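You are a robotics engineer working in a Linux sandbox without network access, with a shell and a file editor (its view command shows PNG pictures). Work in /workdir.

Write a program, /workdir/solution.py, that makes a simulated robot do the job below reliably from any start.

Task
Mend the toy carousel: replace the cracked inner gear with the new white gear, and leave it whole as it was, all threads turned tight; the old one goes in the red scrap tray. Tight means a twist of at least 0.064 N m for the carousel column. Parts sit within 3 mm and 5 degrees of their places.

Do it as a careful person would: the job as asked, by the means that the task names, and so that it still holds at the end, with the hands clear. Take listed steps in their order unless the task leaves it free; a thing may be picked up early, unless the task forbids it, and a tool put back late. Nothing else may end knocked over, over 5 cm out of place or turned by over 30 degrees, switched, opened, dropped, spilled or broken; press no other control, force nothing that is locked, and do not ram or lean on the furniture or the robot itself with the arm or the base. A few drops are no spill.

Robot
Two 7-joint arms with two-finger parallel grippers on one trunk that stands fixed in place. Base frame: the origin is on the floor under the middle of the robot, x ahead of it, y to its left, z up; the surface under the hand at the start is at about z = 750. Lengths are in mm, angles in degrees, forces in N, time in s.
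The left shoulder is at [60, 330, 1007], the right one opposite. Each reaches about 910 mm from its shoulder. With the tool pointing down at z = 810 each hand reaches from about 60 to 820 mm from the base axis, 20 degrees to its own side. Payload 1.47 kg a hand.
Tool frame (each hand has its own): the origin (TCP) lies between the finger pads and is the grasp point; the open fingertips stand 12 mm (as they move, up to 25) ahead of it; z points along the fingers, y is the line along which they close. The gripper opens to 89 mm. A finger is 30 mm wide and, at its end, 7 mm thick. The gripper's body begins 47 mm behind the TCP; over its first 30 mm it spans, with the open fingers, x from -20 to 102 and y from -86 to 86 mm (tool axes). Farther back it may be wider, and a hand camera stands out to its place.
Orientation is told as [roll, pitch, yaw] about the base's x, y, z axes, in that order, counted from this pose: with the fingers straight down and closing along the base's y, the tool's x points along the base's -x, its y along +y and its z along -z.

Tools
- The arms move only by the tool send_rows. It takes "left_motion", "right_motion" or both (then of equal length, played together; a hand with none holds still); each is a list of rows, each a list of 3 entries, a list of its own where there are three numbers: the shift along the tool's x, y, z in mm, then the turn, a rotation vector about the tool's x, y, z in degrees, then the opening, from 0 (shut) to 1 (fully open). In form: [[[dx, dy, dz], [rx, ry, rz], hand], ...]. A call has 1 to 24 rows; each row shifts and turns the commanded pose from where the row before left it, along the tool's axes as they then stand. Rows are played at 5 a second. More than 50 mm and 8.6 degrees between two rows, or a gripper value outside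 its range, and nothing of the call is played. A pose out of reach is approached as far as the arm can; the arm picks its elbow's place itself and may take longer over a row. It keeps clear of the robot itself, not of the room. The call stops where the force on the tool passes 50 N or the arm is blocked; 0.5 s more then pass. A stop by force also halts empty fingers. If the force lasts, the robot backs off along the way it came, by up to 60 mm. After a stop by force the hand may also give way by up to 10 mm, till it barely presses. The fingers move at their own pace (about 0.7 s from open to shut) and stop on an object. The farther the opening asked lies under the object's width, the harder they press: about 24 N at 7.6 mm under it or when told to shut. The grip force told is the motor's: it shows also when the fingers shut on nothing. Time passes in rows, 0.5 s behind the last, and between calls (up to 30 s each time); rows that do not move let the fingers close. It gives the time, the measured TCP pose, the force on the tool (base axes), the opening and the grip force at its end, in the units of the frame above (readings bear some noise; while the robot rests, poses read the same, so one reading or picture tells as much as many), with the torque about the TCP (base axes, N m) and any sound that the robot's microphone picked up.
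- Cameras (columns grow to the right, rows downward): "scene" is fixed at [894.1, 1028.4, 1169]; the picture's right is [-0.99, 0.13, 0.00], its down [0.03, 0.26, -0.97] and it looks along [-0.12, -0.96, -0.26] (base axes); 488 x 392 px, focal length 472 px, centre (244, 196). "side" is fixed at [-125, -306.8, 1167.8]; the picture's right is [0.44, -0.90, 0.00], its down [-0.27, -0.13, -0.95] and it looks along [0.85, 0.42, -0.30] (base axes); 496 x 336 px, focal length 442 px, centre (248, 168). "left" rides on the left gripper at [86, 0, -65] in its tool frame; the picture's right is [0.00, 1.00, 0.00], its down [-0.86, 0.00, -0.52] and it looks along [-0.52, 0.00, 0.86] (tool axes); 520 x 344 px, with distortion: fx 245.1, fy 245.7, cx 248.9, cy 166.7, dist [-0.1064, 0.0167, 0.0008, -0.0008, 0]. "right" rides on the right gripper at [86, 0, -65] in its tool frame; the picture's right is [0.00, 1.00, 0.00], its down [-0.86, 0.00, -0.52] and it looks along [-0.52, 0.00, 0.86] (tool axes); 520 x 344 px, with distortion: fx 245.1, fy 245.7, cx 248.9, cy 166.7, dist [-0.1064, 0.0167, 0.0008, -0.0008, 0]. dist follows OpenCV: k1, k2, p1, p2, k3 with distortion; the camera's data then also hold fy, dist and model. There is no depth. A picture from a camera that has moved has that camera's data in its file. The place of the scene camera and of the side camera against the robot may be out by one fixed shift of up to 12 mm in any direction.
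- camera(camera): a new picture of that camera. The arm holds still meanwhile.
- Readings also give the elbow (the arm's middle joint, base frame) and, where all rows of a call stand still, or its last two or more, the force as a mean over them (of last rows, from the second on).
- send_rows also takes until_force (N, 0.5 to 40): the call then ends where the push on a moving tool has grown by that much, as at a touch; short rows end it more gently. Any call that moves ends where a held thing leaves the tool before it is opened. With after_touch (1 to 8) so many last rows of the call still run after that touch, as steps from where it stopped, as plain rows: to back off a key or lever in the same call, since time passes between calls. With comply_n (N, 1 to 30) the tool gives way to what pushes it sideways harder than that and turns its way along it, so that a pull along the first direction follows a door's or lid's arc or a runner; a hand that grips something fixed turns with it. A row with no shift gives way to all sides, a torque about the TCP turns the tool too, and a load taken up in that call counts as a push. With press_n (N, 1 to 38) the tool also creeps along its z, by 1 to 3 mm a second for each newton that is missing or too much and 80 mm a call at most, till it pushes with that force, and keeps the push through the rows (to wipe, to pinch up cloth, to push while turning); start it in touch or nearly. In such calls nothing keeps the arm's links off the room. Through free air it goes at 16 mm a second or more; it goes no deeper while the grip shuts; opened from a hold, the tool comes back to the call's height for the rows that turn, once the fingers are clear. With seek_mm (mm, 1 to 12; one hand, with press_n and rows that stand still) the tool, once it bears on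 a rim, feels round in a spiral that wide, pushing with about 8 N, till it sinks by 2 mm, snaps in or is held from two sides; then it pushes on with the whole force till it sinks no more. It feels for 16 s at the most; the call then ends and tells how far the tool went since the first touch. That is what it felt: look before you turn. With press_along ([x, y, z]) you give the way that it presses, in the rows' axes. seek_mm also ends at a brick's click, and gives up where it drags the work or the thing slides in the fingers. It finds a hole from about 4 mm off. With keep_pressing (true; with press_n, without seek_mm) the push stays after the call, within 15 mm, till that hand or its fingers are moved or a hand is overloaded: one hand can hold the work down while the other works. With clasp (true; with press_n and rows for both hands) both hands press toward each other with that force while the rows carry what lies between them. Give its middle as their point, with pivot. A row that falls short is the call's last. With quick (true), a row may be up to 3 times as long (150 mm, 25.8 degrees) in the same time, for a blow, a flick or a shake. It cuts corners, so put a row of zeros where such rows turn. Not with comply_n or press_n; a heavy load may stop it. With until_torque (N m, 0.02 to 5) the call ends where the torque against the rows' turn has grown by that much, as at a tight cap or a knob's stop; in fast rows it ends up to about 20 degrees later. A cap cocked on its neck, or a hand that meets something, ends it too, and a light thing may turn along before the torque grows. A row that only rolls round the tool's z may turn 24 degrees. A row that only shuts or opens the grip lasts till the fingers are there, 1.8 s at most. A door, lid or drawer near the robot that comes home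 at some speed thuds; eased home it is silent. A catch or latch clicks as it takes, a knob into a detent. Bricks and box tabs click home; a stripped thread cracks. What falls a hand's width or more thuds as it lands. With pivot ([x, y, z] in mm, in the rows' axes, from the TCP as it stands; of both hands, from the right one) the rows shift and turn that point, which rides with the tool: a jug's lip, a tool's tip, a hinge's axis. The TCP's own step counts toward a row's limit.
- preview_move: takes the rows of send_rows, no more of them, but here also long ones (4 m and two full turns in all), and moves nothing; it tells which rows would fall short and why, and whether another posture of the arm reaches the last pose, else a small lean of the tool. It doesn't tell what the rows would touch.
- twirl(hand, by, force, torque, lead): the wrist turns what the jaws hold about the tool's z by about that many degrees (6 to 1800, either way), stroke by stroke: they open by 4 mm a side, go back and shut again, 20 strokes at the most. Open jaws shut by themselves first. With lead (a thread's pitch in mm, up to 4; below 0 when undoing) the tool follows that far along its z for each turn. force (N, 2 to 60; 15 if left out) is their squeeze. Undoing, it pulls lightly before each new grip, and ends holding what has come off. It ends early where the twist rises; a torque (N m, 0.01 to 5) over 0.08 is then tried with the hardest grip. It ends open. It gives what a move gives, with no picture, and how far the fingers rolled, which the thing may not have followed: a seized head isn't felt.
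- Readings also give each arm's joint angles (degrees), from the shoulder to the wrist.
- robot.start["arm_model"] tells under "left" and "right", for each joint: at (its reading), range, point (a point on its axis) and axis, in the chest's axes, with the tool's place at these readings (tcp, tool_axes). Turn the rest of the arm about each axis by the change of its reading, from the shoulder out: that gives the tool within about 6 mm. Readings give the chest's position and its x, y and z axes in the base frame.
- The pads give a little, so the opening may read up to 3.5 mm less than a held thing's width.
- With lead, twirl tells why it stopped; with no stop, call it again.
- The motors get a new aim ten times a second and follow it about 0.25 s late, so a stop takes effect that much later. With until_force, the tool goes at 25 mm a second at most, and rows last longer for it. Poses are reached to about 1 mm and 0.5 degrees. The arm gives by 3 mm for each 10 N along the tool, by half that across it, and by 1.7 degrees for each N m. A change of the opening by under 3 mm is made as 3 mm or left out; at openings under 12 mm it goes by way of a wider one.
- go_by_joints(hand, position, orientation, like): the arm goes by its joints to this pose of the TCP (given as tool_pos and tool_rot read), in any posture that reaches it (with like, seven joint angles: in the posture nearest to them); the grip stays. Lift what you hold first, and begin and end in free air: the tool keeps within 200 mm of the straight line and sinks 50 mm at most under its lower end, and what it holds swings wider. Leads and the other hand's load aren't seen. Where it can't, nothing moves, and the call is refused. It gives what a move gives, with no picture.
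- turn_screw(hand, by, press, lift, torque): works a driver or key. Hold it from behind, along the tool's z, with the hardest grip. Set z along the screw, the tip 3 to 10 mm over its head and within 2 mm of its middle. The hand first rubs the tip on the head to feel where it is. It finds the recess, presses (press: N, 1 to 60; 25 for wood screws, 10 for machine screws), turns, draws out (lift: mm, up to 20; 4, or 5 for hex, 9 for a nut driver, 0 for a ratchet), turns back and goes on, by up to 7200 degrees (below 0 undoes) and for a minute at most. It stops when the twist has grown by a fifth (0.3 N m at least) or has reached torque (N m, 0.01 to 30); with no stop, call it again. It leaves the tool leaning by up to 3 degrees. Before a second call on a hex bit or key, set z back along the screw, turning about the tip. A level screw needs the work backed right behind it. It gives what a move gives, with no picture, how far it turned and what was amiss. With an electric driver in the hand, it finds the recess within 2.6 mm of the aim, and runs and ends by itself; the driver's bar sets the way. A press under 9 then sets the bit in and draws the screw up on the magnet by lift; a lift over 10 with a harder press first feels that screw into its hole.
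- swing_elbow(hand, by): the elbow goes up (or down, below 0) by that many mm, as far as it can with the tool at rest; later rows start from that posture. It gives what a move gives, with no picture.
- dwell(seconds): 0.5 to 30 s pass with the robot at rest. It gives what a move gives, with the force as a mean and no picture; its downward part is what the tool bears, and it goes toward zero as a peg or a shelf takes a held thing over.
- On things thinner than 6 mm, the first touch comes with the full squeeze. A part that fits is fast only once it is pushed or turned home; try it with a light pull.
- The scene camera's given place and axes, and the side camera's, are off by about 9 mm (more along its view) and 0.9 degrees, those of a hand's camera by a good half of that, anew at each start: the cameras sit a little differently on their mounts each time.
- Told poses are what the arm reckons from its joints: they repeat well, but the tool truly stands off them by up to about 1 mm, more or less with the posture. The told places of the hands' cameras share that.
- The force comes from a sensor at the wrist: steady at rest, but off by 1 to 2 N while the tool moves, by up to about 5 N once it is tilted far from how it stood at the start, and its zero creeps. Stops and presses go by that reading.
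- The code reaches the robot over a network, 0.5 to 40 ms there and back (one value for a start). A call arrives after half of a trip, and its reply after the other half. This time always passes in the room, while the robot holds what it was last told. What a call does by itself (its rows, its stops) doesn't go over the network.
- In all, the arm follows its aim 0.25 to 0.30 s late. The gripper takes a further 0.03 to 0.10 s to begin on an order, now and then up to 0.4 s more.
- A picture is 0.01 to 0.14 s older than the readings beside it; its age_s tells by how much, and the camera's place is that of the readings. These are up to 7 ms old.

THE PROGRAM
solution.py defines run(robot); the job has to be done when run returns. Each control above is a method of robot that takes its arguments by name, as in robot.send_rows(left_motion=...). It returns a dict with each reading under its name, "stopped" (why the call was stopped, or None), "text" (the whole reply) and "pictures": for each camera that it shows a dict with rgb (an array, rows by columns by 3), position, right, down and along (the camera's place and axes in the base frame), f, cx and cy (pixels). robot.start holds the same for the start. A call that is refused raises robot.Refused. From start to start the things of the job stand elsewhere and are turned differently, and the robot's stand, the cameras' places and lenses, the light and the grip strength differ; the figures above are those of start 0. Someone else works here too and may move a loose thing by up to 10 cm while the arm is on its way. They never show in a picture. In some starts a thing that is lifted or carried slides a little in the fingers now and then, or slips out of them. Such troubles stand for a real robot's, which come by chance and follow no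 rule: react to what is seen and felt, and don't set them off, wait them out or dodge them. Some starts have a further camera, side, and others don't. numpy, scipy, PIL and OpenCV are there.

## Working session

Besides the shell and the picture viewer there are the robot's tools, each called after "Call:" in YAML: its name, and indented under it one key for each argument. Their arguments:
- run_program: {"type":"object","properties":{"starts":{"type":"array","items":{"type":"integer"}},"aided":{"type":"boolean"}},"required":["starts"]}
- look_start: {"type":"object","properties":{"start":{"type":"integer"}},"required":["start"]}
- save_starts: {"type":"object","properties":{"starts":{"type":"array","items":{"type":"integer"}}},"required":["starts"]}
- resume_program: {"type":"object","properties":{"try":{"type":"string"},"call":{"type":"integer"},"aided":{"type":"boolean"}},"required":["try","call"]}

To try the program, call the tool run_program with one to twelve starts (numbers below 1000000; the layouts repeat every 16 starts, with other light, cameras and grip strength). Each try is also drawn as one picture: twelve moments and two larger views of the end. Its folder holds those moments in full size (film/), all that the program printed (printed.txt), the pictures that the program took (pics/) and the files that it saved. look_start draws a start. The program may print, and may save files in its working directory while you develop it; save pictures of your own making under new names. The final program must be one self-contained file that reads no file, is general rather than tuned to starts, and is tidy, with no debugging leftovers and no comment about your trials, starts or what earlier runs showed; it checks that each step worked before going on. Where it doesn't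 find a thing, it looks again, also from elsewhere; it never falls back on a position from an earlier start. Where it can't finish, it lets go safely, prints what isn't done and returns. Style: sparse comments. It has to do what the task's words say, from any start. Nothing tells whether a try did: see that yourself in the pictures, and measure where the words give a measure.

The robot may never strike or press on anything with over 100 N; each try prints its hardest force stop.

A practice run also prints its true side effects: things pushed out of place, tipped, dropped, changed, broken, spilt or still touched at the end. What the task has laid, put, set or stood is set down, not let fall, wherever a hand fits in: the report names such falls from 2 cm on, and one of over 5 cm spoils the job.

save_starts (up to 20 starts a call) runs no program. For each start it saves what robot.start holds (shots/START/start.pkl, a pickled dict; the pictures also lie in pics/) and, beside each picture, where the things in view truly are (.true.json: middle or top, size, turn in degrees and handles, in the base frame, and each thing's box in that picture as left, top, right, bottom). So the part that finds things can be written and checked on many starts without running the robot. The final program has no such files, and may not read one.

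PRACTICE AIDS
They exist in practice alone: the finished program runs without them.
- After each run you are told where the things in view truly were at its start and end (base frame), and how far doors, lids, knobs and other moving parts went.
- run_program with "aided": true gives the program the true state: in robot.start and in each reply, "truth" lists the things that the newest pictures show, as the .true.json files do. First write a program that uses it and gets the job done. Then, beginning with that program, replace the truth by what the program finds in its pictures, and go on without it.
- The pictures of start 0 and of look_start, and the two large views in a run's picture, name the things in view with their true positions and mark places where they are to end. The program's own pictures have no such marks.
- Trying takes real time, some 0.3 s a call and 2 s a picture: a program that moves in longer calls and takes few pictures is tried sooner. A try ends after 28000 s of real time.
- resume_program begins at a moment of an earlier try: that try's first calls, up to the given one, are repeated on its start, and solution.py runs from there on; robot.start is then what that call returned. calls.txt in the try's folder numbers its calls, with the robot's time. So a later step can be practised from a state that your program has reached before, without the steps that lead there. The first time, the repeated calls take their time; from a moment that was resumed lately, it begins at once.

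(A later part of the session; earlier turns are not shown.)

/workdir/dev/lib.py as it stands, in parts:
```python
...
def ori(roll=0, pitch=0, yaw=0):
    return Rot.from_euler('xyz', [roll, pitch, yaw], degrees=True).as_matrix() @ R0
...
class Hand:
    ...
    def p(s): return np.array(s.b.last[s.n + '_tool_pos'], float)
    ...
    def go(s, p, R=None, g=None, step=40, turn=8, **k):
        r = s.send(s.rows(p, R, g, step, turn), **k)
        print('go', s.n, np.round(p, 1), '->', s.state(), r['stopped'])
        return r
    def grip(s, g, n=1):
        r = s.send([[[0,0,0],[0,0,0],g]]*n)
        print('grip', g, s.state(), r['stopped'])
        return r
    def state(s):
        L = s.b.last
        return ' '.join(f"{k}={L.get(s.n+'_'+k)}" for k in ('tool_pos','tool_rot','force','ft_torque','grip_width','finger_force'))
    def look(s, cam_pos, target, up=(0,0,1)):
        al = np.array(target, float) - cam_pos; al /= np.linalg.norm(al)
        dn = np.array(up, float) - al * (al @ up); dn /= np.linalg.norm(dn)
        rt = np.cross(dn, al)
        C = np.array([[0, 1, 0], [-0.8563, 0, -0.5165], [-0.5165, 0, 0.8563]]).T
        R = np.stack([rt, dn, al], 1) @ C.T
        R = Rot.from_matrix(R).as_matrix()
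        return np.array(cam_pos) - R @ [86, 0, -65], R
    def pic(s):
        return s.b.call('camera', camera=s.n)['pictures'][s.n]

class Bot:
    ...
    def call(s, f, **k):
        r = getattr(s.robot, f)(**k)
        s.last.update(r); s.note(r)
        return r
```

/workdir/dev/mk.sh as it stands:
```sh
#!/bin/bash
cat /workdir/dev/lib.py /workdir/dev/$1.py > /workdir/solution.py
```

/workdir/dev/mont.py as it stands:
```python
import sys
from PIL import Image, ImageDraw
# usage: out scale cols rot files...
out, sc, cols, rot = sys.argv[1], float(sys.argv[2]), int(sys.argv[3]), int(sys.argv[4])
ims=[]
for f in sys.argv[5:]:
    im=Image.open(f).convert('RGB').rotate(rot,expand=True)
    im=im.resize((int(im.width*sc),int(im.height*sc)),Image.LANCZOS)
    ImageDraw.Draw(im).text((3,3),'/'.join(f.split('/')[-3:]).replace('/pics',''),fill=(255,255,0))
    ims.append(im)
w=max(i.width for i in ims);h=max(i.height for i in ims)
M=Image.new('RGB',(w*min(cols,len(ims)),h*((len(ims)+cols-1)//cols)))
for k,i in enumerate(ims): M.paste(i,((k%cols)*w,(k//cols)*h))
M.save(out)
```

View /workdir/dev/v.png

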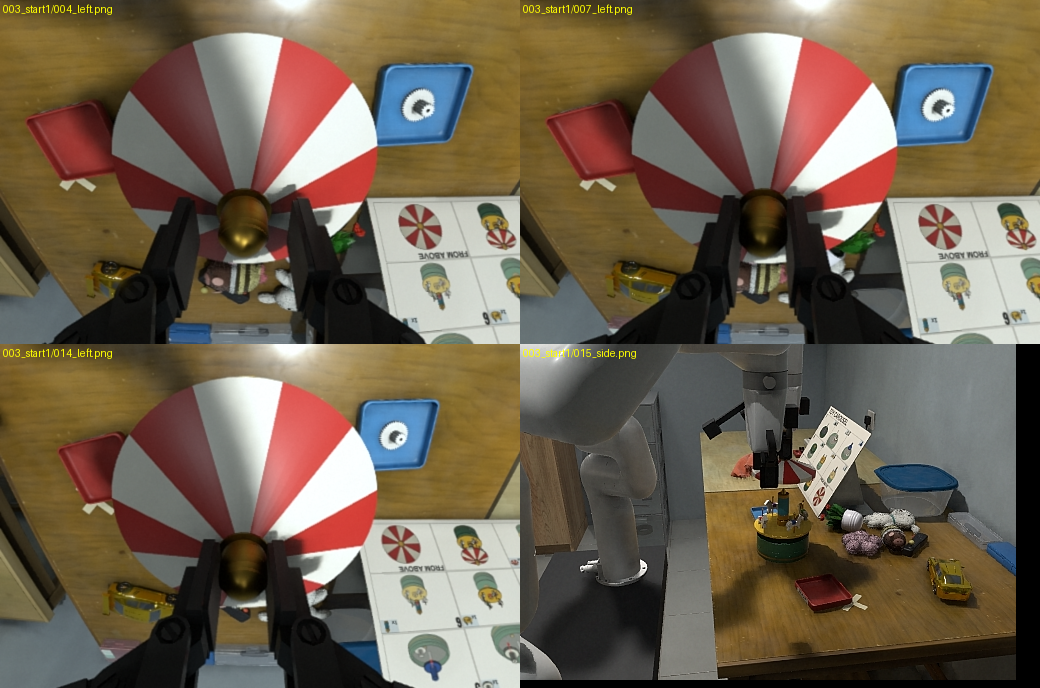

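```bash
cd /workdir; cat > dev/geo.py <<'E'
import numpy as np, cv2, json, pickle, glob
from PIL import Image
def load(f):
    d=json.load(open(f.replace('.png','.json')))
    d={k:(np.array(v) if isinstance(v,list) else v) for k,v in d.items()}
    d['rgb']=np.array(Image.open(f).convert('RGB'))
    return d
def proj(p,P):
    D=np.asarray(P,float)-p['position']
    z=D@p['along']; x=D@p['right']/z; y=D@p['down']/z
    bad=z<=1
    if 'dist' in p:
        k1,k2,p1,p2,k3=p['dist']; r=x*x+y*y; s=1+k1*r+k2*r*r
        bad=bad|(r>3)
        x,y=x*s+2*p1*x*y+p2*(r+2*x*x), y*s+p1*(r+2*y*y)+2*p2*x*y
    u=np.where(bad,-1e4,p['cx']+p['f']*x); v=np.where(bad,-1e4,p['cy']+p.get('fy',p['f'])*y)
    return np.stack([u,v],-1)
def ray(p,uv):
    uv=np.asarray(uv,float).reshape(-1,1,2)
    K=np.array([[p['f'],0,p['cx']],[0,p.get('fy',p['f']),p['cy']],[0,0,1]])
    n=cv2.undistortPointsIter(uv,K,np.array(p.get('dist',np.zeros(5)),float),None,None,(3,30,1e-6)).reshape(-1,2)
    return n[:,:1]*p['right']+n[:,1:]*p['down']+p['along']
def back(p,uv,z):
    d=ray(p,uv); return p['position']+d*((z-p['position'][2])/d[:,2:])
def top(p,c,z,half,res):
    t=np.arange(half,-half-1e-6,-res)
    X,Y=np.meshgrid(c[0]+t,c[1]+t,indexing='ij')
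    uv=proj(p,np.stack([X,Y,np.full_like(X,z)],-1)).astype(np.float32)
    return cv2.remap(p['rgb'],uv[...,0],uv[...,1],cv2.INTER_CUBIC)
def truth(s):
    T={}
    for f in glob.glob(f'shots/{s}/pics/*.true.json'):
        for t in json.load(open(f))['things']: T[t['name']]=t
    return T
E
cat > dev/t1.py <<'E'
import sys; sys.path.insert(0,'dev')
from geo import *
rows=[]
for s in range(16):
    a=top(load(f'shots/{s}/pics/000_left.png'),(550,100),750,750,3.75)
    b=top(load(f'shots/{s}/pics/000_right.png'),(550,100),750,750,3.75)
    m=np.where((a.max(2)>45)[...,None],a,b).copy()
    for sy in (330,-330):
        q=(int((850-sy)/3.75),int((1300-60)/3.75))
        cv2.circle(m,q,4,(0,255,0),-1); cv2.circle(m,q,int(750/3.75),(0,255,0),1)
    c=truth(s)['carousel base']['centre']
    cv2.circle(m,(int((850-c[1])/3.75),int((1300-c[0])/3.75)),int(80/3.75),(255,0,255),1)
    cv2.putText(m,str(s),(5,20),0,.6,(255,255,0),2)
    rows.append(m[40:360])
Image.fromarray(np.vstack([np.hstack(rows[i:i+4]) for i in range(0,16,4)])).save('dev/v.png')
E
python3 dev/t1.py
```

```text
(no output)
```

View /workdir/dev/v.png

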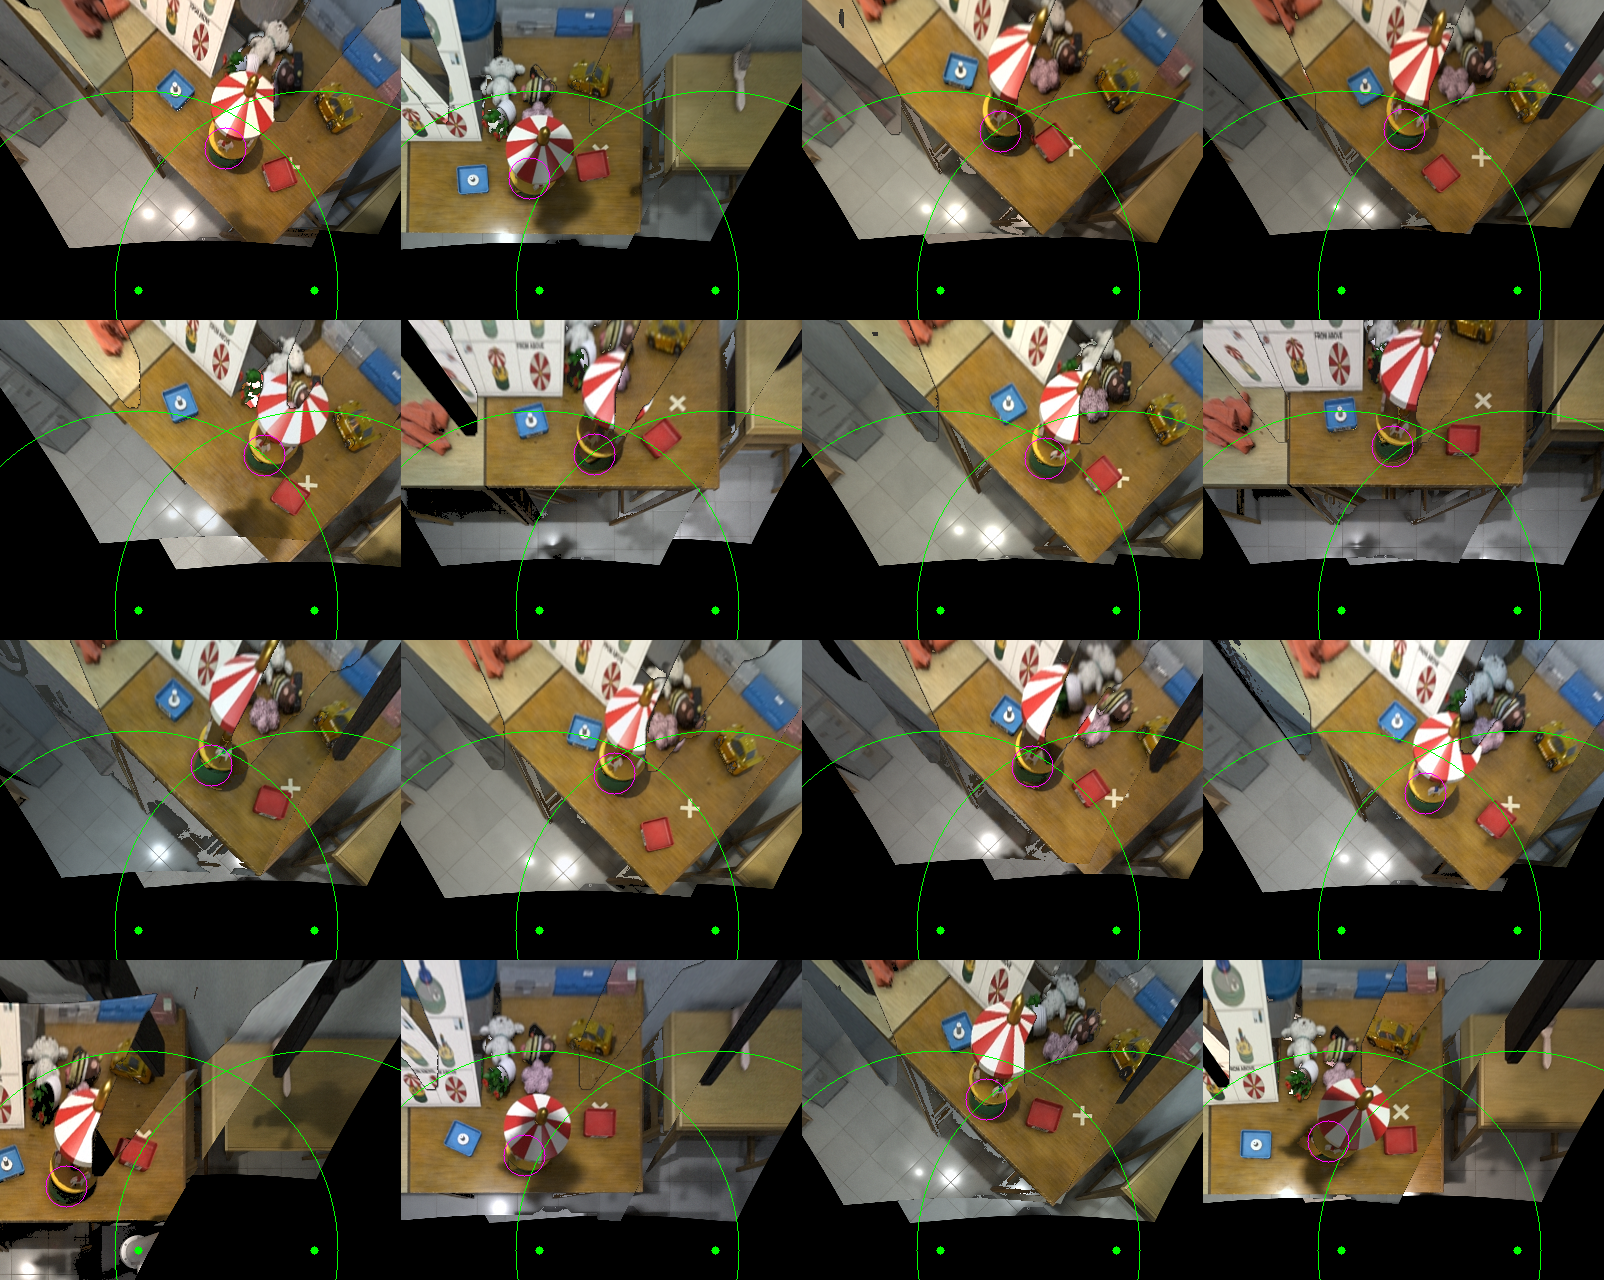

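```bash
cd /workdir; cat > dev/e3.py <<'E'
def run(robot):
    b = Bot(robot); L = b.L; L.g = 0
    c = np.array([479., 370, 0])
    z = lambda h, c=c: np.array([c[0], c[1], h])
    b.Rt.go([300, -300, 1100], ori())
    k = (370, 720)
    L.go(z(1040, k), ori()); L.go(z(835, k), ori())
    L.go(z(805, k), ori(), until_force=3, step=3)
    L.grip(0.5); L.go(z(900, k), ori(), 0.5); L.pic(); L.go(z(1030, k), ori(), 0.5)
    L.go(z(1030), ori(), 1); L.pic()
    p, R = L.look(np.array([370., 500, 950]), [479, 370, 880])
    L.go(p + [0,0,30], R); L.pic()
    L.go(z(1000), ori(), 0.6); L.pic()
    L.go(z(925), ori(), 0.6, until_force=5); L.pic()
    r = b.call('twirl', hand='left', by=-720, force=15, lead=-2.0)
    print(r['text'][:1500]); L.pic(); b.call('camera', camera='side')
    for n in ('striped canopy','carousel column','horse platform','carousel base'): print(b.truth[n])
E
dev/mk.sh e3
```

```text
(no output)
```

Call:
resume_program:
  try: "003_start1"
  call: 14
  aided: true

```text
start 1: the program ran to its end; ended at 100 s after 19 calls; force stops 0; side effects: none; picture: runs/004_start1/film.png
truly, at the start (base frame, mm): carousel base middle [479.0, 370.0, 804.0], turned -72.0 degrees; white gear middle [476.0, 582.0, 766.0], turned -85.0 degrees; carousel cover middle [479.0, 370.0, 799.0], turned -72.0 degrees; horse platform middle [479.0, 370.0, 855.0], turned -72.0 degrees; striped canopy middle [479.0, 370.0, 941.0], turned -72.0 degrees; carousel column middle [479.0, 370.0, 888.0], turned -72.0 degrees; scrap tray top [532.0, 147.0, 754.0], turned -79.0 degrees; red scrap tray middle [532.0, 147.0, 759.0], turned -79.0 degrees; blue spares dish middle [476.0, 582.0, 759.0], turned -85.0 degrees
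truly, at the end (base frame, mm): carousel base middle [479.0, 370.0, 804.0], turned -73.0 degrees; white gear middle [476.0, 582.0, 766.0], turned -85.0 degrees; carousel cover middle [479.0, 370.0, 799.0], turned -73.0 degrees; horse platform middle [479.0, 370.0, 855.0], turned -73.0 degrees; striped canopy middle [371.0, 720.0, 782.0], turned -72.0 degrees; carousel column middle [479.0, 370.0, 890.0], turned -85.0 degrees; scrap tray top [532.0, 147.0, 754.0], turned -79.0 degrees; plush flower middle [692.0, 351.0, 768.0]; blue spares dish middle [476.0, 582.0, 759.0], turned -85.0 degrees; artificial plant middle [683.0, 484.0, 781.0], turned -129.0 degrees; red scrap tray middle [532.0, 147.0, 759.0], turned -79.0 degrees; striped plush pig middle [784.0, 349.0, 776.0]; drive stick middle [812.0, 296.0, 787.0], turned to -0.0 degrees (shut 0.0, open 25.0); remote control middle [841.0, 329.0, 761.0], turned -136.0 degrees; plush puppy middle [840.0, 481.0, 768.0]; front wheels middle [856.0, 203.0, 765.0], turned to 0.0 degrees (shut 0.0, open 360.0)
truly, parts that move: drive stick turns from 0 (shut) to 25 (open) degrees: -0 at the start, -0 to -0 on the way, -0 at the end; front wheels turns from 0 (shut) to 360 (open) degrees: 0 at the start, 0 to 0 on the way, 0 at the end
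p_width=44.7 finger_force=0.0 None
go left [370 720 900] -> tool_pos=[369.6, 719.4, 899.8] tool_rot=[0.0, 0.2, 0.2] force=[-0.1, 0.0, 0.1] ft_torque=[-0.02, 0.0, 0.0] grip_width=44.7 finger_force=0.1 None
go left [ 370  720 1030] -> tool_pos=[369.5, 720.0, 1029.8] tool_rot=[0.0, 0.2, 0.1] force=[0.4, -0.5, -0.6] ft_torque=[0.07, 0.05, 0.0] grip_width=44.7 finger_force=0.1 None
go left [ 479.  370. 1030.] -> tool_pos=[477.5, 369.4, 1030.4] tool_rot=[0.1, 0.2, -0.1] force=[-0.2, 0.4, 0.0] ft_torque=[-0.06, -0.04, 0.0] grip_width=88.8 finger_force=0.1 None
go left [439.3 417.4 978.9] -> tool_pos=[440.3, 417.9, 979.1] tool_rot=[0.4, -36.9, -50.4] force=[-1.0, 1.2, 0.8] ft_torque=[-0.05, -0.07, 0.01] grip_width=88.8 finger_force=0.1 None
go left [ 479.  370. 1000.] -> tool_pos=[479.2, 370.9, 999.8] tool_rot=[0.2, -0.1, 0.1] force=[0.2, -0.2, -0.5] ft_torque=[0.03, 0.02, 0.0] grip_width=52.8 finger_force=0.2 None
go left [479. 370. 925.] -> tool_pos=[478.6, 368.5, 924.6] tool_rot=[-0.1, 0.4, -0.1] force=[-0.2, -0.5, -0.1] ft_torque=[0.06, -0.04, 0.0] grip_width=52.8 finger_force=0.0 None
time_s: 100.1
left_tool_pos: [478.5, 370.4, 928.4]
left_tool_rot: [-0.2, 0.2, -11.7]
left_force: [-0.2, 0.2, -0.6]
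left_mean force: [-0.2, 0.19, -0.56]
left_ft_torque: [-0.03, -0.04, 0.0]
left_grip_width: 44.7
left_finger_force: 0.0
left_joint angles: [-47.7, -8.8, 40.9, 130.8, 7.0, 56.3, 157.1]
left_elbow: [81.9, 303.0, 1303.0]
right_tool_pos: [300.0, -299.0, 1100.5]
right_tool_rot: [0.0, 0.0, 0.0]
right_force: [0.2, 0.1, 0.1]
right_mean force: [0.24, 0.12, 0.13]
right_ft_torque: [-0.01, 0.02, -0.02]
right_grip_width: 88.8
right_finger_force: 0.0
right_joint angles: [33.9, -47.8, -15.0, 131.7, -11.1, 95.0, -157.3]
right_elbow: [-83.9, -443.1, 1241.0]
chest position: [0.1, 0.0, 1007.0]
chest axes: [[1.0, 0.0, 0.0], [0.0, 1.0, 0.0], [0.0, 0.0, 1.0]]
head pan, tilt: [23.3, 48.0]
fingers rolled: -720.0
strokes: 5
{'name': 'striped canopy', 'centre': [371.0, 720.0, 782.0], 'size': [161.0, 161.0, 65.0], 'yaw': -72.0, 'tilt': 0, 'foot_top_z': [750.0, 815.0]}
{'name': 'carousel column', 'centre': [479.0, 370.0, 890.0], 'size': [30.0, 30.0, 84.0], 'yaw': -85.0, 'tilt': 0, 'foot_top_z': [848.0, 932.0]}
{'name': 'horse platform', 'centre': [479.0, 370.0, 855.0], 'size': [152.0, 152.0, 63.0], 'yaw': -73.0, 'tilt': 0, 'foot_top_z': [824.0, 887.0]}
{'name': 'carousel base', 'centre': [479.0, 370.0, 804.0], 'size': [140.0, 140.0, 108.0], 'yaw': -73.0, 'tilt': 0, 'foot_top_z': [750.0, 858.0]}
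```

```bash
cd /workdir; cut -c1-200 runs/004_start1/printed.txt | head -5; tail -8 runs/004_start1/calls.txt | cut -c1-150;  python3 dev/mont.py dev/v.png 1.3 2 0 $(ls runs/004_start1/pics/*left.png | tail -5 | head -4)
```

```text
go right [ 300 -300 1100] -> tool_pos=[300.1, -299.4, 1100.4] tool_rot=[0.0, 0.0, 0.0] force=[0.1, 0.1, -0.4] ft_torque=[-0.01, 0.02, 0.0] grip_width=88.8 finger_force=0.1 None
go left [ 370  720 1040] -> tool_pos=[369.7, 720.4, 1039.2] tool_rot=[-0.2, 0.1, -0.2] force=[0.4, 0.1, -0.9] ft_torque=[-0.02, 0.04, 0.0] grip_width=22.8 finger_force=20.1 None
go left [370 720 835] -> tool_pos=[371.5, 720.0, 835.5] tool_rot=[0.1, -0.1, 0.1] force=[-0.1, 0.0, -0.8] ft_torque=[-0.01, -0.03, -0.01] grip_width=22.8 finger_force=20.3 None
go left [370 720 805] -> tool_pos=[370.6, 719.9, 819.0] tool_rot=[0.0, -0.2, 0.1] force=[-0.4, 0.0, -1.0] ft_torque=[0.0, -0.07, 0.0] grip_width=22.8 finger_force=19.6 stopped in row 8 (left hand): th
grip 0.5 tool_pos=[370.6, 719.9, 818.9] tool_rot=[0.0, -0.2, 0.1] force=[-0.3, -0.1, -0.3] ft_torque=[0.02, -0.06, 0.0] grip_width=44.7 finger_force=0.0 None
26 31.1 s camera
27 33.2 s send_rows
28 33.2 s camera
29 36.8 s send_rows
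30 36.8 s camera
31 100.1 s twirl
32 100.1 s camera
33 100.1 s camera
```

View /workdir/dev/v.png

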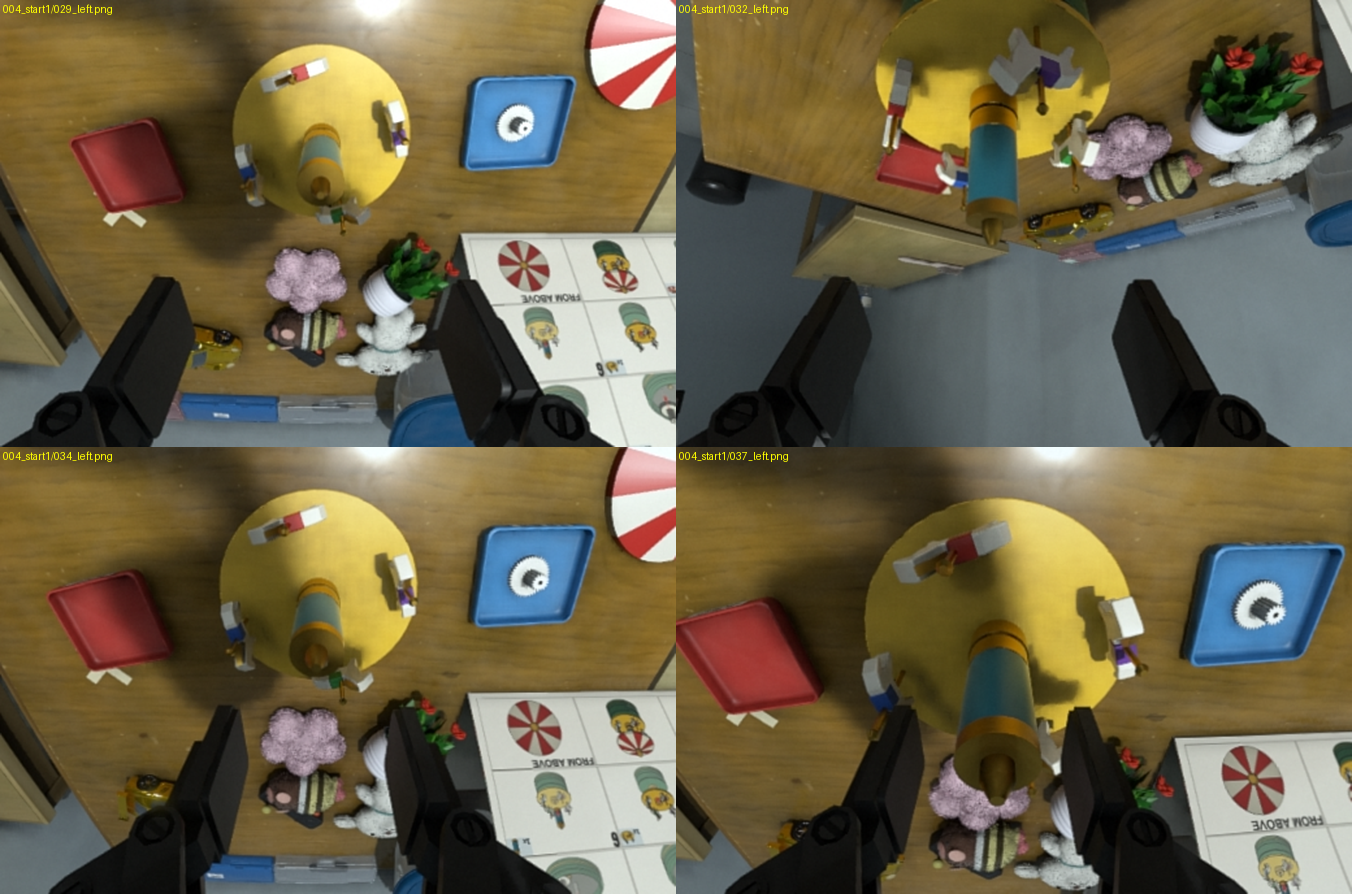

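```bash
cd /workdir; cat >> dev/lib.py <<'E'

def extra(r):
    return {k: v for k, v in r.items() if not k.startswith(('left_', 'right_', 'chest', 'head')) and k not in ('text', 'truth', 'pictures')}
def show(b, *names):
    for n, t in b.truth.items():
        if any(m in n for m in names): print('  T', n, t.get('centre'), t.get('size'), 'yaw', t.get('yaw'), 'tilt', t.get('tilt'), t.get('foot_top_z'))
E
cat > dev/e4.py <<'E'
def run(robot):
    b = Bot(robot); L = b.L
    c = np.array([479., 370, 0])
    z = lambda h, c=c: np.array([c[0], c[1], h])
    L.go(z(918), ori(), 0.55)
    for i in range(3):
        r = b.call('twirl', hand='left', by=-1080, force=15, lead=-1.0)
        print(extra(r), L.state()); L.pic(); show(b, 'column', 'platform', 'base')
        if b.last['left_finger_force'] > 3: break
    L.grip(0.2)
    for dz in (2, 4, 10):
        L.go(L.p + [0, 0, dz], None, until_force=4, step=2)
    L.pic(); show(b, 'column', 'platform', 'base')
E
dev/mk.sh e4
```

```text
(no output)
```

Call:
resume_program:
  try: "004_start1"
  call: 33
  aided: true

```text
start 1: the program ran to its end; ended at 211 s after 10 calls; force stops 0; side effects: carousel column is still touched; picture: runs/005_start1/film.png
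truly, at the start (base frame, mm): carousel base middle [479.0, 370.0, 804.0], turned -72.0 degrees; white gear middle [476.0, 582.0, 766.0], turned -85.0 degrees; carousel cover middle [479.0, 370.0, 799.0], turned -72.0 degrees; horse platform middle [479.0, 370.0, 855.0], turned -72.0 degrees; striped canopy middle [479.0, 370.0, 941.0], turned -72.0 degrees; carousel column middle [479.0, 370.0, 888.0], turned -72.0 degrees; scrap tray top [532.0, 147.0, 754.0], turned -79.0 degrees; red scrap tray middle [532.0, 147.0, 759.0], turned -79.0 degrees; blue spares dish middle [476.0, 582.0, 759.0], turned -85.0 degrees
truly, at the end (base frame, mm): carousel base middle [479.0, 370.0, 804.0], turned -62.0 degrees; white gear middle [476.0, 582.0, 766.0], turned -85.0 degrees; carousel cover middle [479.0, 370.0, 799.0], turned -62.0 degrees; horse platform middle [479.0, 370.0, 855.0], turned -64.0 degrees; striped canopy middle [371.0, 720.0, 782.0], turned -72.0 degrees; carousel column middle [480.0, 371.0, 914.0], turned -64.0 degrees; scrap tray top [532.0, 147.0, 754.0], turned -79.0 degrees; plush flower middle [692.0, 351.0, 768.0]; blue spares dish middle [476.0, 582.0, 759.0], turned -85.0 degrees; artificial plant middle [683.0, 484.0, 781.0], turned -129.0 degrees; red scrap tray middle [532.0, 147.0, 759.0], turned -79.0 degrees; striped plush pig middle [784.0, 349.0, 776.0]; drive stick middle [812.0, 296.0, 787.0], turned to -0.0 degrees (shut 0.0, open 25.0); remote control middle [841.0, 329.0, 761.0], turned -136.0 degrees; plush puppy middle [840.0, 481.0, 768.0]; front wheels middle [856.0, 203.0, 765.0], turned to 0.0 degrees (shut 0.0, open 360.0)
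truly, parts that move: drive stick turns from 0 (shut) to 25 (open) degrees: -0 at the start, -0 to -0 on the way, -0 at the end; front wheels turns from 0 (shut) to 360 (open) degrees: 0 at the start, 0 to 0 on the way, 0 at the end
go left [479. 370. 918.] -> tool_pos=[478.9, 370.4, 917.8] tool_rot=[-0.2, 0.1, -0.2] force=[-0.1, -0.2, -0.4] ft_torque=[0.02, -0.02, 0.0] grip_width=48.9 finger_force=0.0 None
{'stopped': None, 'time_s': 163.1, 'fingers rolled': -740.0, 'strokes': 5} tool_pos=[478.5, 370.5, 920.6] tool_rot=[-0.4, 0.8, 3.3] force=[-0.1, -0.1, -0.1] ft_torque=[0.01, -0.02, 0.0] grip_width=44.7 finger_force=0.1
  T carousel base [479.0, 370.0, 804.0] [140.0, 140.0, 108.0] yaw -73.0 tilt 0 [750.0, 858.0]
  T horse platform [479.0, 370.0, 855.0] [152.0, 152.0, 63.0] yaw -73.0 tilt 0 [824.0, 887.0]
  T carousel column [479.0, 370.0, 892.0] [30.0, 30.0, 84.0] yaw -80.0 tilt 0 [850.0, 934.0]
{'stopped': 'it has come off its thread and is still held', 'time_s': 206.5, 'fingers rolled': -400.0, 'strokes': 5} tool_pos=[480.8, 370.7, 926.1] tool_rot=[-0.6, 0.6, -16.6] force=[0.1, -0.4, -1.0] ft_torque=[0.06, 0.01, 0.0] grip_width=30.0 finger_force=20.5
  T carousel base [479.0, 370.0, 804.0] [140.0, 140.0, 108.0] yaw -62.0 tilt 0 [750.0, 858.0]
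  T horse platform [479.0, 370.0, 855.0] [152.0, 152.0, 63.0] yaw -64.0 tilt 0 [824.0, 887.0]
  T carousel column [480.0, 371.0, 898.0] [30.0, 30.0, 84.0] yaw -64.0 tilt 1 [855.0, 940.0]
grip 0.2 tool_pos=[480.8, 370.6, 926.0] tool_rot=[-0.6, 0.6, -16.6] force=[0.0, -0.3, -1.0] ft_torque=[0.04, 0.0, 0.0] grip_width=30.0 finger_force=19.8 None
go left [480.8 370.6 928. ] -> tool_pos=[480.6, 370.8, 928.0] tool_rot=[-0.6, 0.6, -16.6] force=[0.1, -0.3, -1.1] ft_torque=[0.04, 0.02, 0.0] grip_width=30.0 finger_force=19.4 None
go left [480.6 370.8 932. ] -> tool_pos=[480.7, 370.7, 932.1] tool_rot=[-0.6, 0.6, -16.6] force=[0.0, 0.3, -0.9] ft_torque=[-0.04, -0.02, 0.0] grip_width=30.0 finger_force=19.9 None
go left [480.7 370.7 942.1] -> tool_pos=[480.8, 370.6, 942.8] tool_rot=[-0.6, 0.5, -16.6] force=[0.0, -0.1, -0.9] ft_torque=[0.01, 0.01, 0.0] grip_width=30.0 finger_force=19.3 None
  T carousel base [479.0, 370.0, 804.0] [140.0, 140.0, 108.0] yaw -62.0 tilt 0 [750.0, 858.0]
  T horse platform [479.0, 370.0, 855.0] [152.0, 152.0, 63.0] yaw -64.0 tilt 0 [824.0, 887.0]
  T carousel column [480.0, 371.0, 914.0] [30.0, 30.0, 84.0] yaw -64.0 tilt 1 [872.0, 957.0]
```

```bash
cd /workdir; cut -c1-420 runs/005_start1/printed.txt
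```

```text
go left [479. 370. 918.] -> tool_pos=[478.9, 370.4, 917.8] tool_rot=[-0.2, 0.1, -0.2] force=[-0.1, -0.2, -0.4] ft_torque=[0.02, -0.02, 0.0] grip_width=48.9 finger_force=0.0 None
{'stopped': None, 'time_s': 163.1, 'fingers rolled': -740.0, 'strokes': 5} tool_pos=[478.5, 370.5, 920.6] tool_rot=[-0.4, 0.8, 3.3] force=[-0.1, -0.1, -0.1] ft_torque=[0.01, -0.02, 0.0] grip_width=44.7 finger_force=0.1
  T carousel base [479.0, 370.0, 804.0] [140.0, 140.0, 108.0] yaw -73.0 tilt 0 [750.0, 858.0]
  T horse platform [479.0, 370.0, 855.0] [152.0, 152.0, 63.0] yaw -73.0 tilt 0 [824.0, 887.0]
  T carousel column [479.0, 370.0, 892.0] [30.0, 30.0, 84.0] yaw -80.0 tilt 0 [850.0, 934.0]
{'stopped': 'it has come off its thread and is still held', 'time_s': 206.5, 'fingers rolled': -400.0, 'strokes': 5} tool_pos=[480.8, 370.7, 926.1] tool_rot=[-0.6, 0.6, -16.6] force=[0.1, -0.4, -1.0] ft_torque=[0.06, 0.01, 0.0] grip_width=30.0 finger_force=20.5
  T carousel base [479.0, 370.0, 804.0] [140.0, 140.0, 108.0] yaw -62.0 tilt 0 [750.0, 858.0]
  T horse platform [479.0, 370.0, 855.0] [152.0, 152.0, 63.0] yaw -64.0 tilt 0 [824.0, 887.0]
  T carousel column [480.0, 371.0, 898.0] [30.0, 30.0, 84.0] yaw -64.0 tilt 1 [855.0, 940.0]
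grip 0.2 tool_pos=[480.8, 370.6, 926.0] tool_rot=[-0.6, 0.6, -16.6] force=[0.0, -0.3, -1.0] ft_torque=[0.04, 0.0, 0.0] grip_width=30.0 finger_force=19.8 None
go left [480.8 370.6 928. ] -> tool_pos=[480.6, 370.8, 928.0] tool_rot=[-0.6, 0.6, -16.6] force=[0.1, -0.3, -1.1] ft_torque=[0.04, 0.02, 0.0] grip_width=30.0 finger_force=19.4 None
go left [480.6 370.8 932. ] -> tool_pos=[480.7, 370.7, 932.1] tool_rot=[-0.6, 0.6, -16.6] force=[0.0, 0.3, -0.9] ft_torque=[-0.04, -0.02, 0.0] grip_width=30.0 finger_force=19.9 None
go left [480.7 370.7 942.1] -> tool_pos=[480.8, 370.6, 942.8] tool_rot=[-0.6, 0.5, -16.6] force=[0.0, -0.1, -0.9] ft_torque=[0.01, 0.01, 0.0] grip_width=30.0 finger_force=19.3 None
  T carousel base [479.0, 370.0, 804.0] [140.0, 140.0, 108.0] yaw -62.0 tilt 0 [750.0, 858.0]
  T horse platform [479.0, 370.0, 855.0] [152.0, 152.0, 63.0] yaw -64.0 tilt 0 [824.0, 887.0]
  T carousel column [480.0, 371.0, 914.0] [30.0, 30.0, 84.0] yaw -64.0 tilt 1 [872.0, 957.0]
```

```bash
cd /workdir; cat >> dev/lib.py <<'E'
def put(L, k, ztouch, R, g=0.55, high=1000):
    L.go([L.p[0], L.p[1], high], None)
    L.go([k[0], k[1], high], R); L.go([k[0], k[1], ztouch + 12], R)
    L.go([k[0], k[1], ztouch - 8], R, until_force=3, step=3)
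    L.grip(g); L.go([k[0], k[1], ztouch + 80], R); L.pic(); L.go([k[0], k[1], high], R)
E
cat > dev/e5.py <<'E'
def run(robot):
    b = Bot(robot); L = b.L; L.g = 0.2
    c = np.array([479., 370, 0])
    z = lambda h, c=c: np.array([c[0], c[1], h])
    put(L, (330, 570), 821, ori())
    L.go(z(930), ori(), 1); L.pic()
    L.go(z(900)+[20,0,0], ori(0,15,0), 1); L.pic()
    L.go(z(950), ori(), 1)
    p, R = L.look(np.array([400., 440, 900]), [479, 370, 850])
    L.go(p + [0,0,10], R); L.pic()
    L.go(z(950), ori(), 1)
    show(b, 'column', 'platform', 'base', 'gear')
E
dev/mk.sh e5
```

```text
(no output)
```

Call:
resume_program:
  try: "005_start1"
  call: 43
  aided: true

```text
start 1: the program ran to its end; ended at 231 s after 16 calls; force stops 0; side effects: none; picture: runs/006_start1/film.png
truly, at the start (base frame, mm): carousel base middle [479.0, 370.0, 804.0], turned -72.0 degrees; white gear middle [476.0, 582.0, 766.0], turned -85.0 degrees; carousel cover middle [479.0, 370.0, 799.0], turned -72.0 degrees; horse platform middle [479.0, 370.0, 855.0], turned -72.0 degrees; striped canopy middle [479.0, 370.0, 941.0], turned -72.0 degrees; carousel column middle [479.0, 370.0, 888.0], turned -72.0 degrees; scrap tray top [532.0, 147.0, 754.0], turned -79.0 degrees; red scrap tray middle [532.0, 147.0, 759.0], turned -79.0 degrees; blue spares dish middle [476.0, 582.0, 759.0], turned -85.0 degrees
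truly, at the end (base frame, mm): carousel base middle [479.0, 370.0, 804.0], turned -62.0 degrees; white gear middle [476.0, 582.0, 766.0], turned -85.0 degrees; carousel cover middle [479.0, 370.0, 799.0], turned -62.0 degrees; horse platform middle [479.0, 370.0, 855.0], turned -64.0 degrees; striped canopy middle [371.0, 720.0, 782.0], turned -72.0 degrees; carousel column middle [329.0, 569.0, 792.0], turned -52.0 degrees; scrap tray top [532.0, 147.0, 754.0], turned -79.0 degrees; plush flower middle [692.0, 351.0, 768.0]; blue spares dish middle [476.0, 582.0, 759.0], turned -85.0 degrees; artificial plant middle [683.0, 484.0, 781.0], turned -129.0 degrees; red scrap tray middle [532.0, 147.0, 759.0], turned -79.0 degrees; striped plush pig middle [784.0, 349.0, 776.0]; drive stick middle [812.0, 296.0, 787.0], turned to -0.0 degrees (shut 0.0, open 25.0); remote control middle [841.0, 329.0, 761.0], turned -136.0 degrees; plush puppy middle [840.0, 481.0, 768.0]
truly, parts that move: drive stick turns from 0 (shut) to 25 (open) degrees: -0 at the start, -0 to -0 on the way, -0 at the end; front wheels turns from 0 (shut) to 360 (open) degrees: 0 at the start, 0 to 0 on the way, 0 at the end
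, -0.04, 0.01] grip_width=30.0 finger_force=20.2 None
go left [ 330  570 1000] -> tool_pos=[329.9, 569.8, 1000.2] tool_rot=[0.3, -0.1, 0.0] force=[-0.1, -0.1, -0.6] ft_torque=[0.0, -0.02, 0.01] grip_width=29.7 finger_force=19.4 None
go left [330 570 833] -> tool_pos=[330.1, 569.4, 833.4] tool_rot=[0.1, 0.1, 0.3] force=[-0.3, -0.1, -0.4] ft_torque=[0.02, -0.05, 0.01] grip_width=29.7 finger_force=19.9 None
go left [330 570 813] -> tool_pos=[330.2, 569.3, 820.7] tool_rot=[-0.4, 0.0, -0.3] force=[0.2, 0.1, -0.6] ft_torque=[0.02, 0.03, 0.0] grip_width=29.7 finger_force=20.5 stopped in row 6 (left hand): the force on the tool changed by as much as was asked; the commanded pose now lies on the row's line, as far along as the tool got
grip 0.55 tool_pos=[330.1, 569.2, 820.7] tool_rot=[-0.4, -0.1, -0.3] force=[0.2, -0.1, -0.4] ft_torque=[0.0, 0.04, 0.0] grip_width=48.9 finger_force=0.1 None
go left [330 570 901] -> tool_pos=[330.0, 570.0, 901.7] tool_rot=[0.1, 0.1, 0.2] force=[-0.4, 0.3, -0.2] ft_torque=[-0.05, -0.05, 0.01] grip_width=48.9 finger_force=0.0 None
go left [ 330  570 1000] -> tool_pos=[329.6, 569.1, 999.5] tool_rot=[0.1, 0.1, 0.3] force=[-0.1, 0.0, -0.3] ft_torque=[-0.01, -0.01, 0.0] grip_width=48.9 finger_force=0.2 None
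go left [479. 370. 930.] -> tool_pos=[478.5, 371.0, 930.4] tool_rot=[0.1, 0.0, -0.1] force=[0.1, -0.1, 0.0] ft_torque=[0.0, 0.02, 0.02] grip_width=88.8 finger_force=0.1 None
go left [499. 370. 900.] -> tool_pos=[498.7, 369.1, 900.2] tool_rot=[-0.3, 14.7, 0.0] force=[0.3, -1.0, -0.1] ft_torque=[0.15, 0.06, -0.05] grip_width=88.8 finger_force=0.1 None
go left [479. 370. 950.] -> tool_pos=[480.0, 369.2, 950.6] tool_rot=[0.3, 0.5, -0.4] force=[0.0, 0.0, -0.3] ft_torque=[-0.02, 0.01, 0.01] grip_width=88.8 finger_force=0.1 None
go left [480.5 368.6 903.4] -> tool_pos=[480.9, 368.8, 902.6] tool_rot=[-0.2, -34.0, -41.4] force=[-0.8, 1.1, 0.2] ft_torque=[-0.11, -0.09, 0.0] grip_width=88.8 finger_force=0.0 None
go left [479. 370. 950.] -> tool_pos=[479.4, 370.3, 950.6] tool_rot=[0.3, -0.1, 0.2] force=[-0.1, -0.5, -0.2] ft_torque=[0.07, 0.0, 0.0] grip_width=88.8 finger_force=0.1 None
  T carousel base [479.0, 370.0, 804.0] [140.0, 140.0, 108.0] yaw -62.0 tilt 0 [750.0, 858.0]
  T white gear [476.0, 582.0, 766.0] [40.0, 40.0, 25.0] yaw -85.0 tilt 0 [754.0, 779.0]
  T horse platform [479.0, 370.0, 855.0] [152.0, 152.0, 63.0] yaw -64.0 tilt 0 [824.0, 887.0]
  T carousel column [329.0, 569.0, 792.0] [30.0, 30.0, 84.0] yaw -52.0 tilt 0 [750.0, 834.0]
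```

```bash
cd /workdir; python3 dev/mont.py dev/v.png 1.4 2 180 $(ls runs/006_start1/pics/*left.png | tail -4)
```

```text
(no output)
```

View /workdir/dev/v.png

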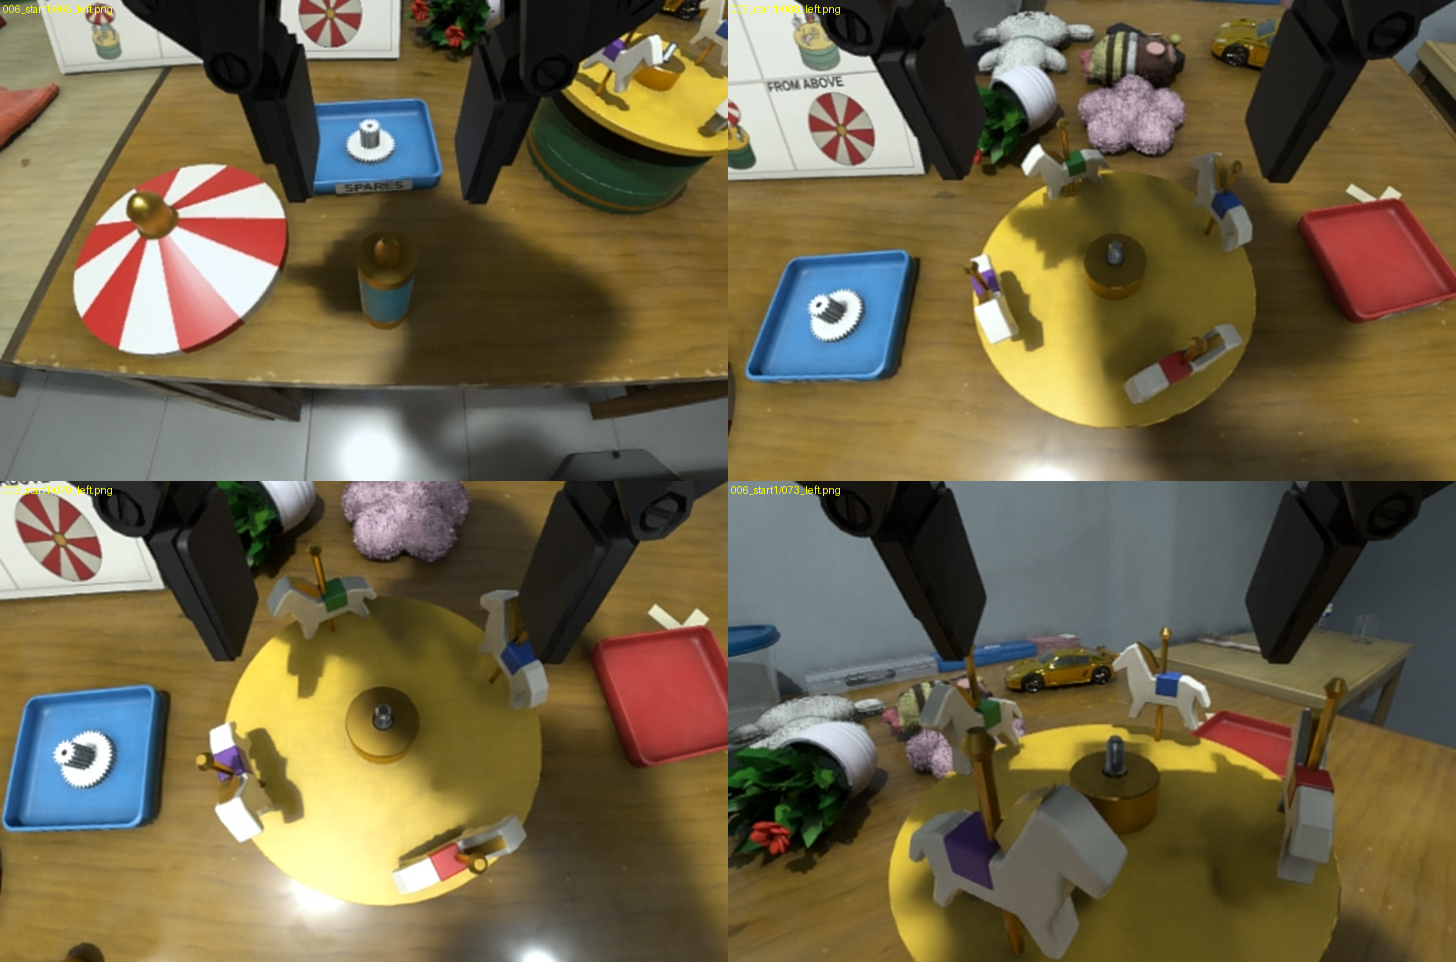

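```bash
cd /workdir; cat > dev/e6.py <<'E'
def run(robot):
    b = Bot(robot); L = b.L
    c = np.array([479., 370, 0])
    z = lambda h, c=c: np.array([c[0], c[1], h])
    R = ori(0, 0, -19)
    L.go(z(890), R, 0.5)
    L.go(z(845), R, 0.5, until_force=3, step=3)
    L.go(L.p + [0, 0, 2], R); L.pic()
    L.grip(0.2)
    z0 = L.p[2]
    for dz in (3, 8, 15, 25, 40):
        L.go(z(z0 + dz), R, until_force=5, step=3)
    L.pic(); show(b, 'cover', 'platform', 'base', 'gear')
    L.go(z(950), R)
    p, R2 = L.p, L.R
    b.call('camera', camera='side')
    put(L, (365, 200), z0 - 74, R, 0.5, 950)
    L.go(z(930), ori(), 1); L.pic()
    L.go(z(885)+[20,0,0], ori(0,15,0), 1); L.pic()
    p, R = L.look(np.array([400., 440, 880]), [479, 370, 830])
    L.go(p + [0,0,10], R); L.pic()
    L.go(z(930), ori(), 1)
    show(b, 'cover', 'platform', 'base', 'gear')
E
dev/mk.sh e6
```

```text
(no output)
```

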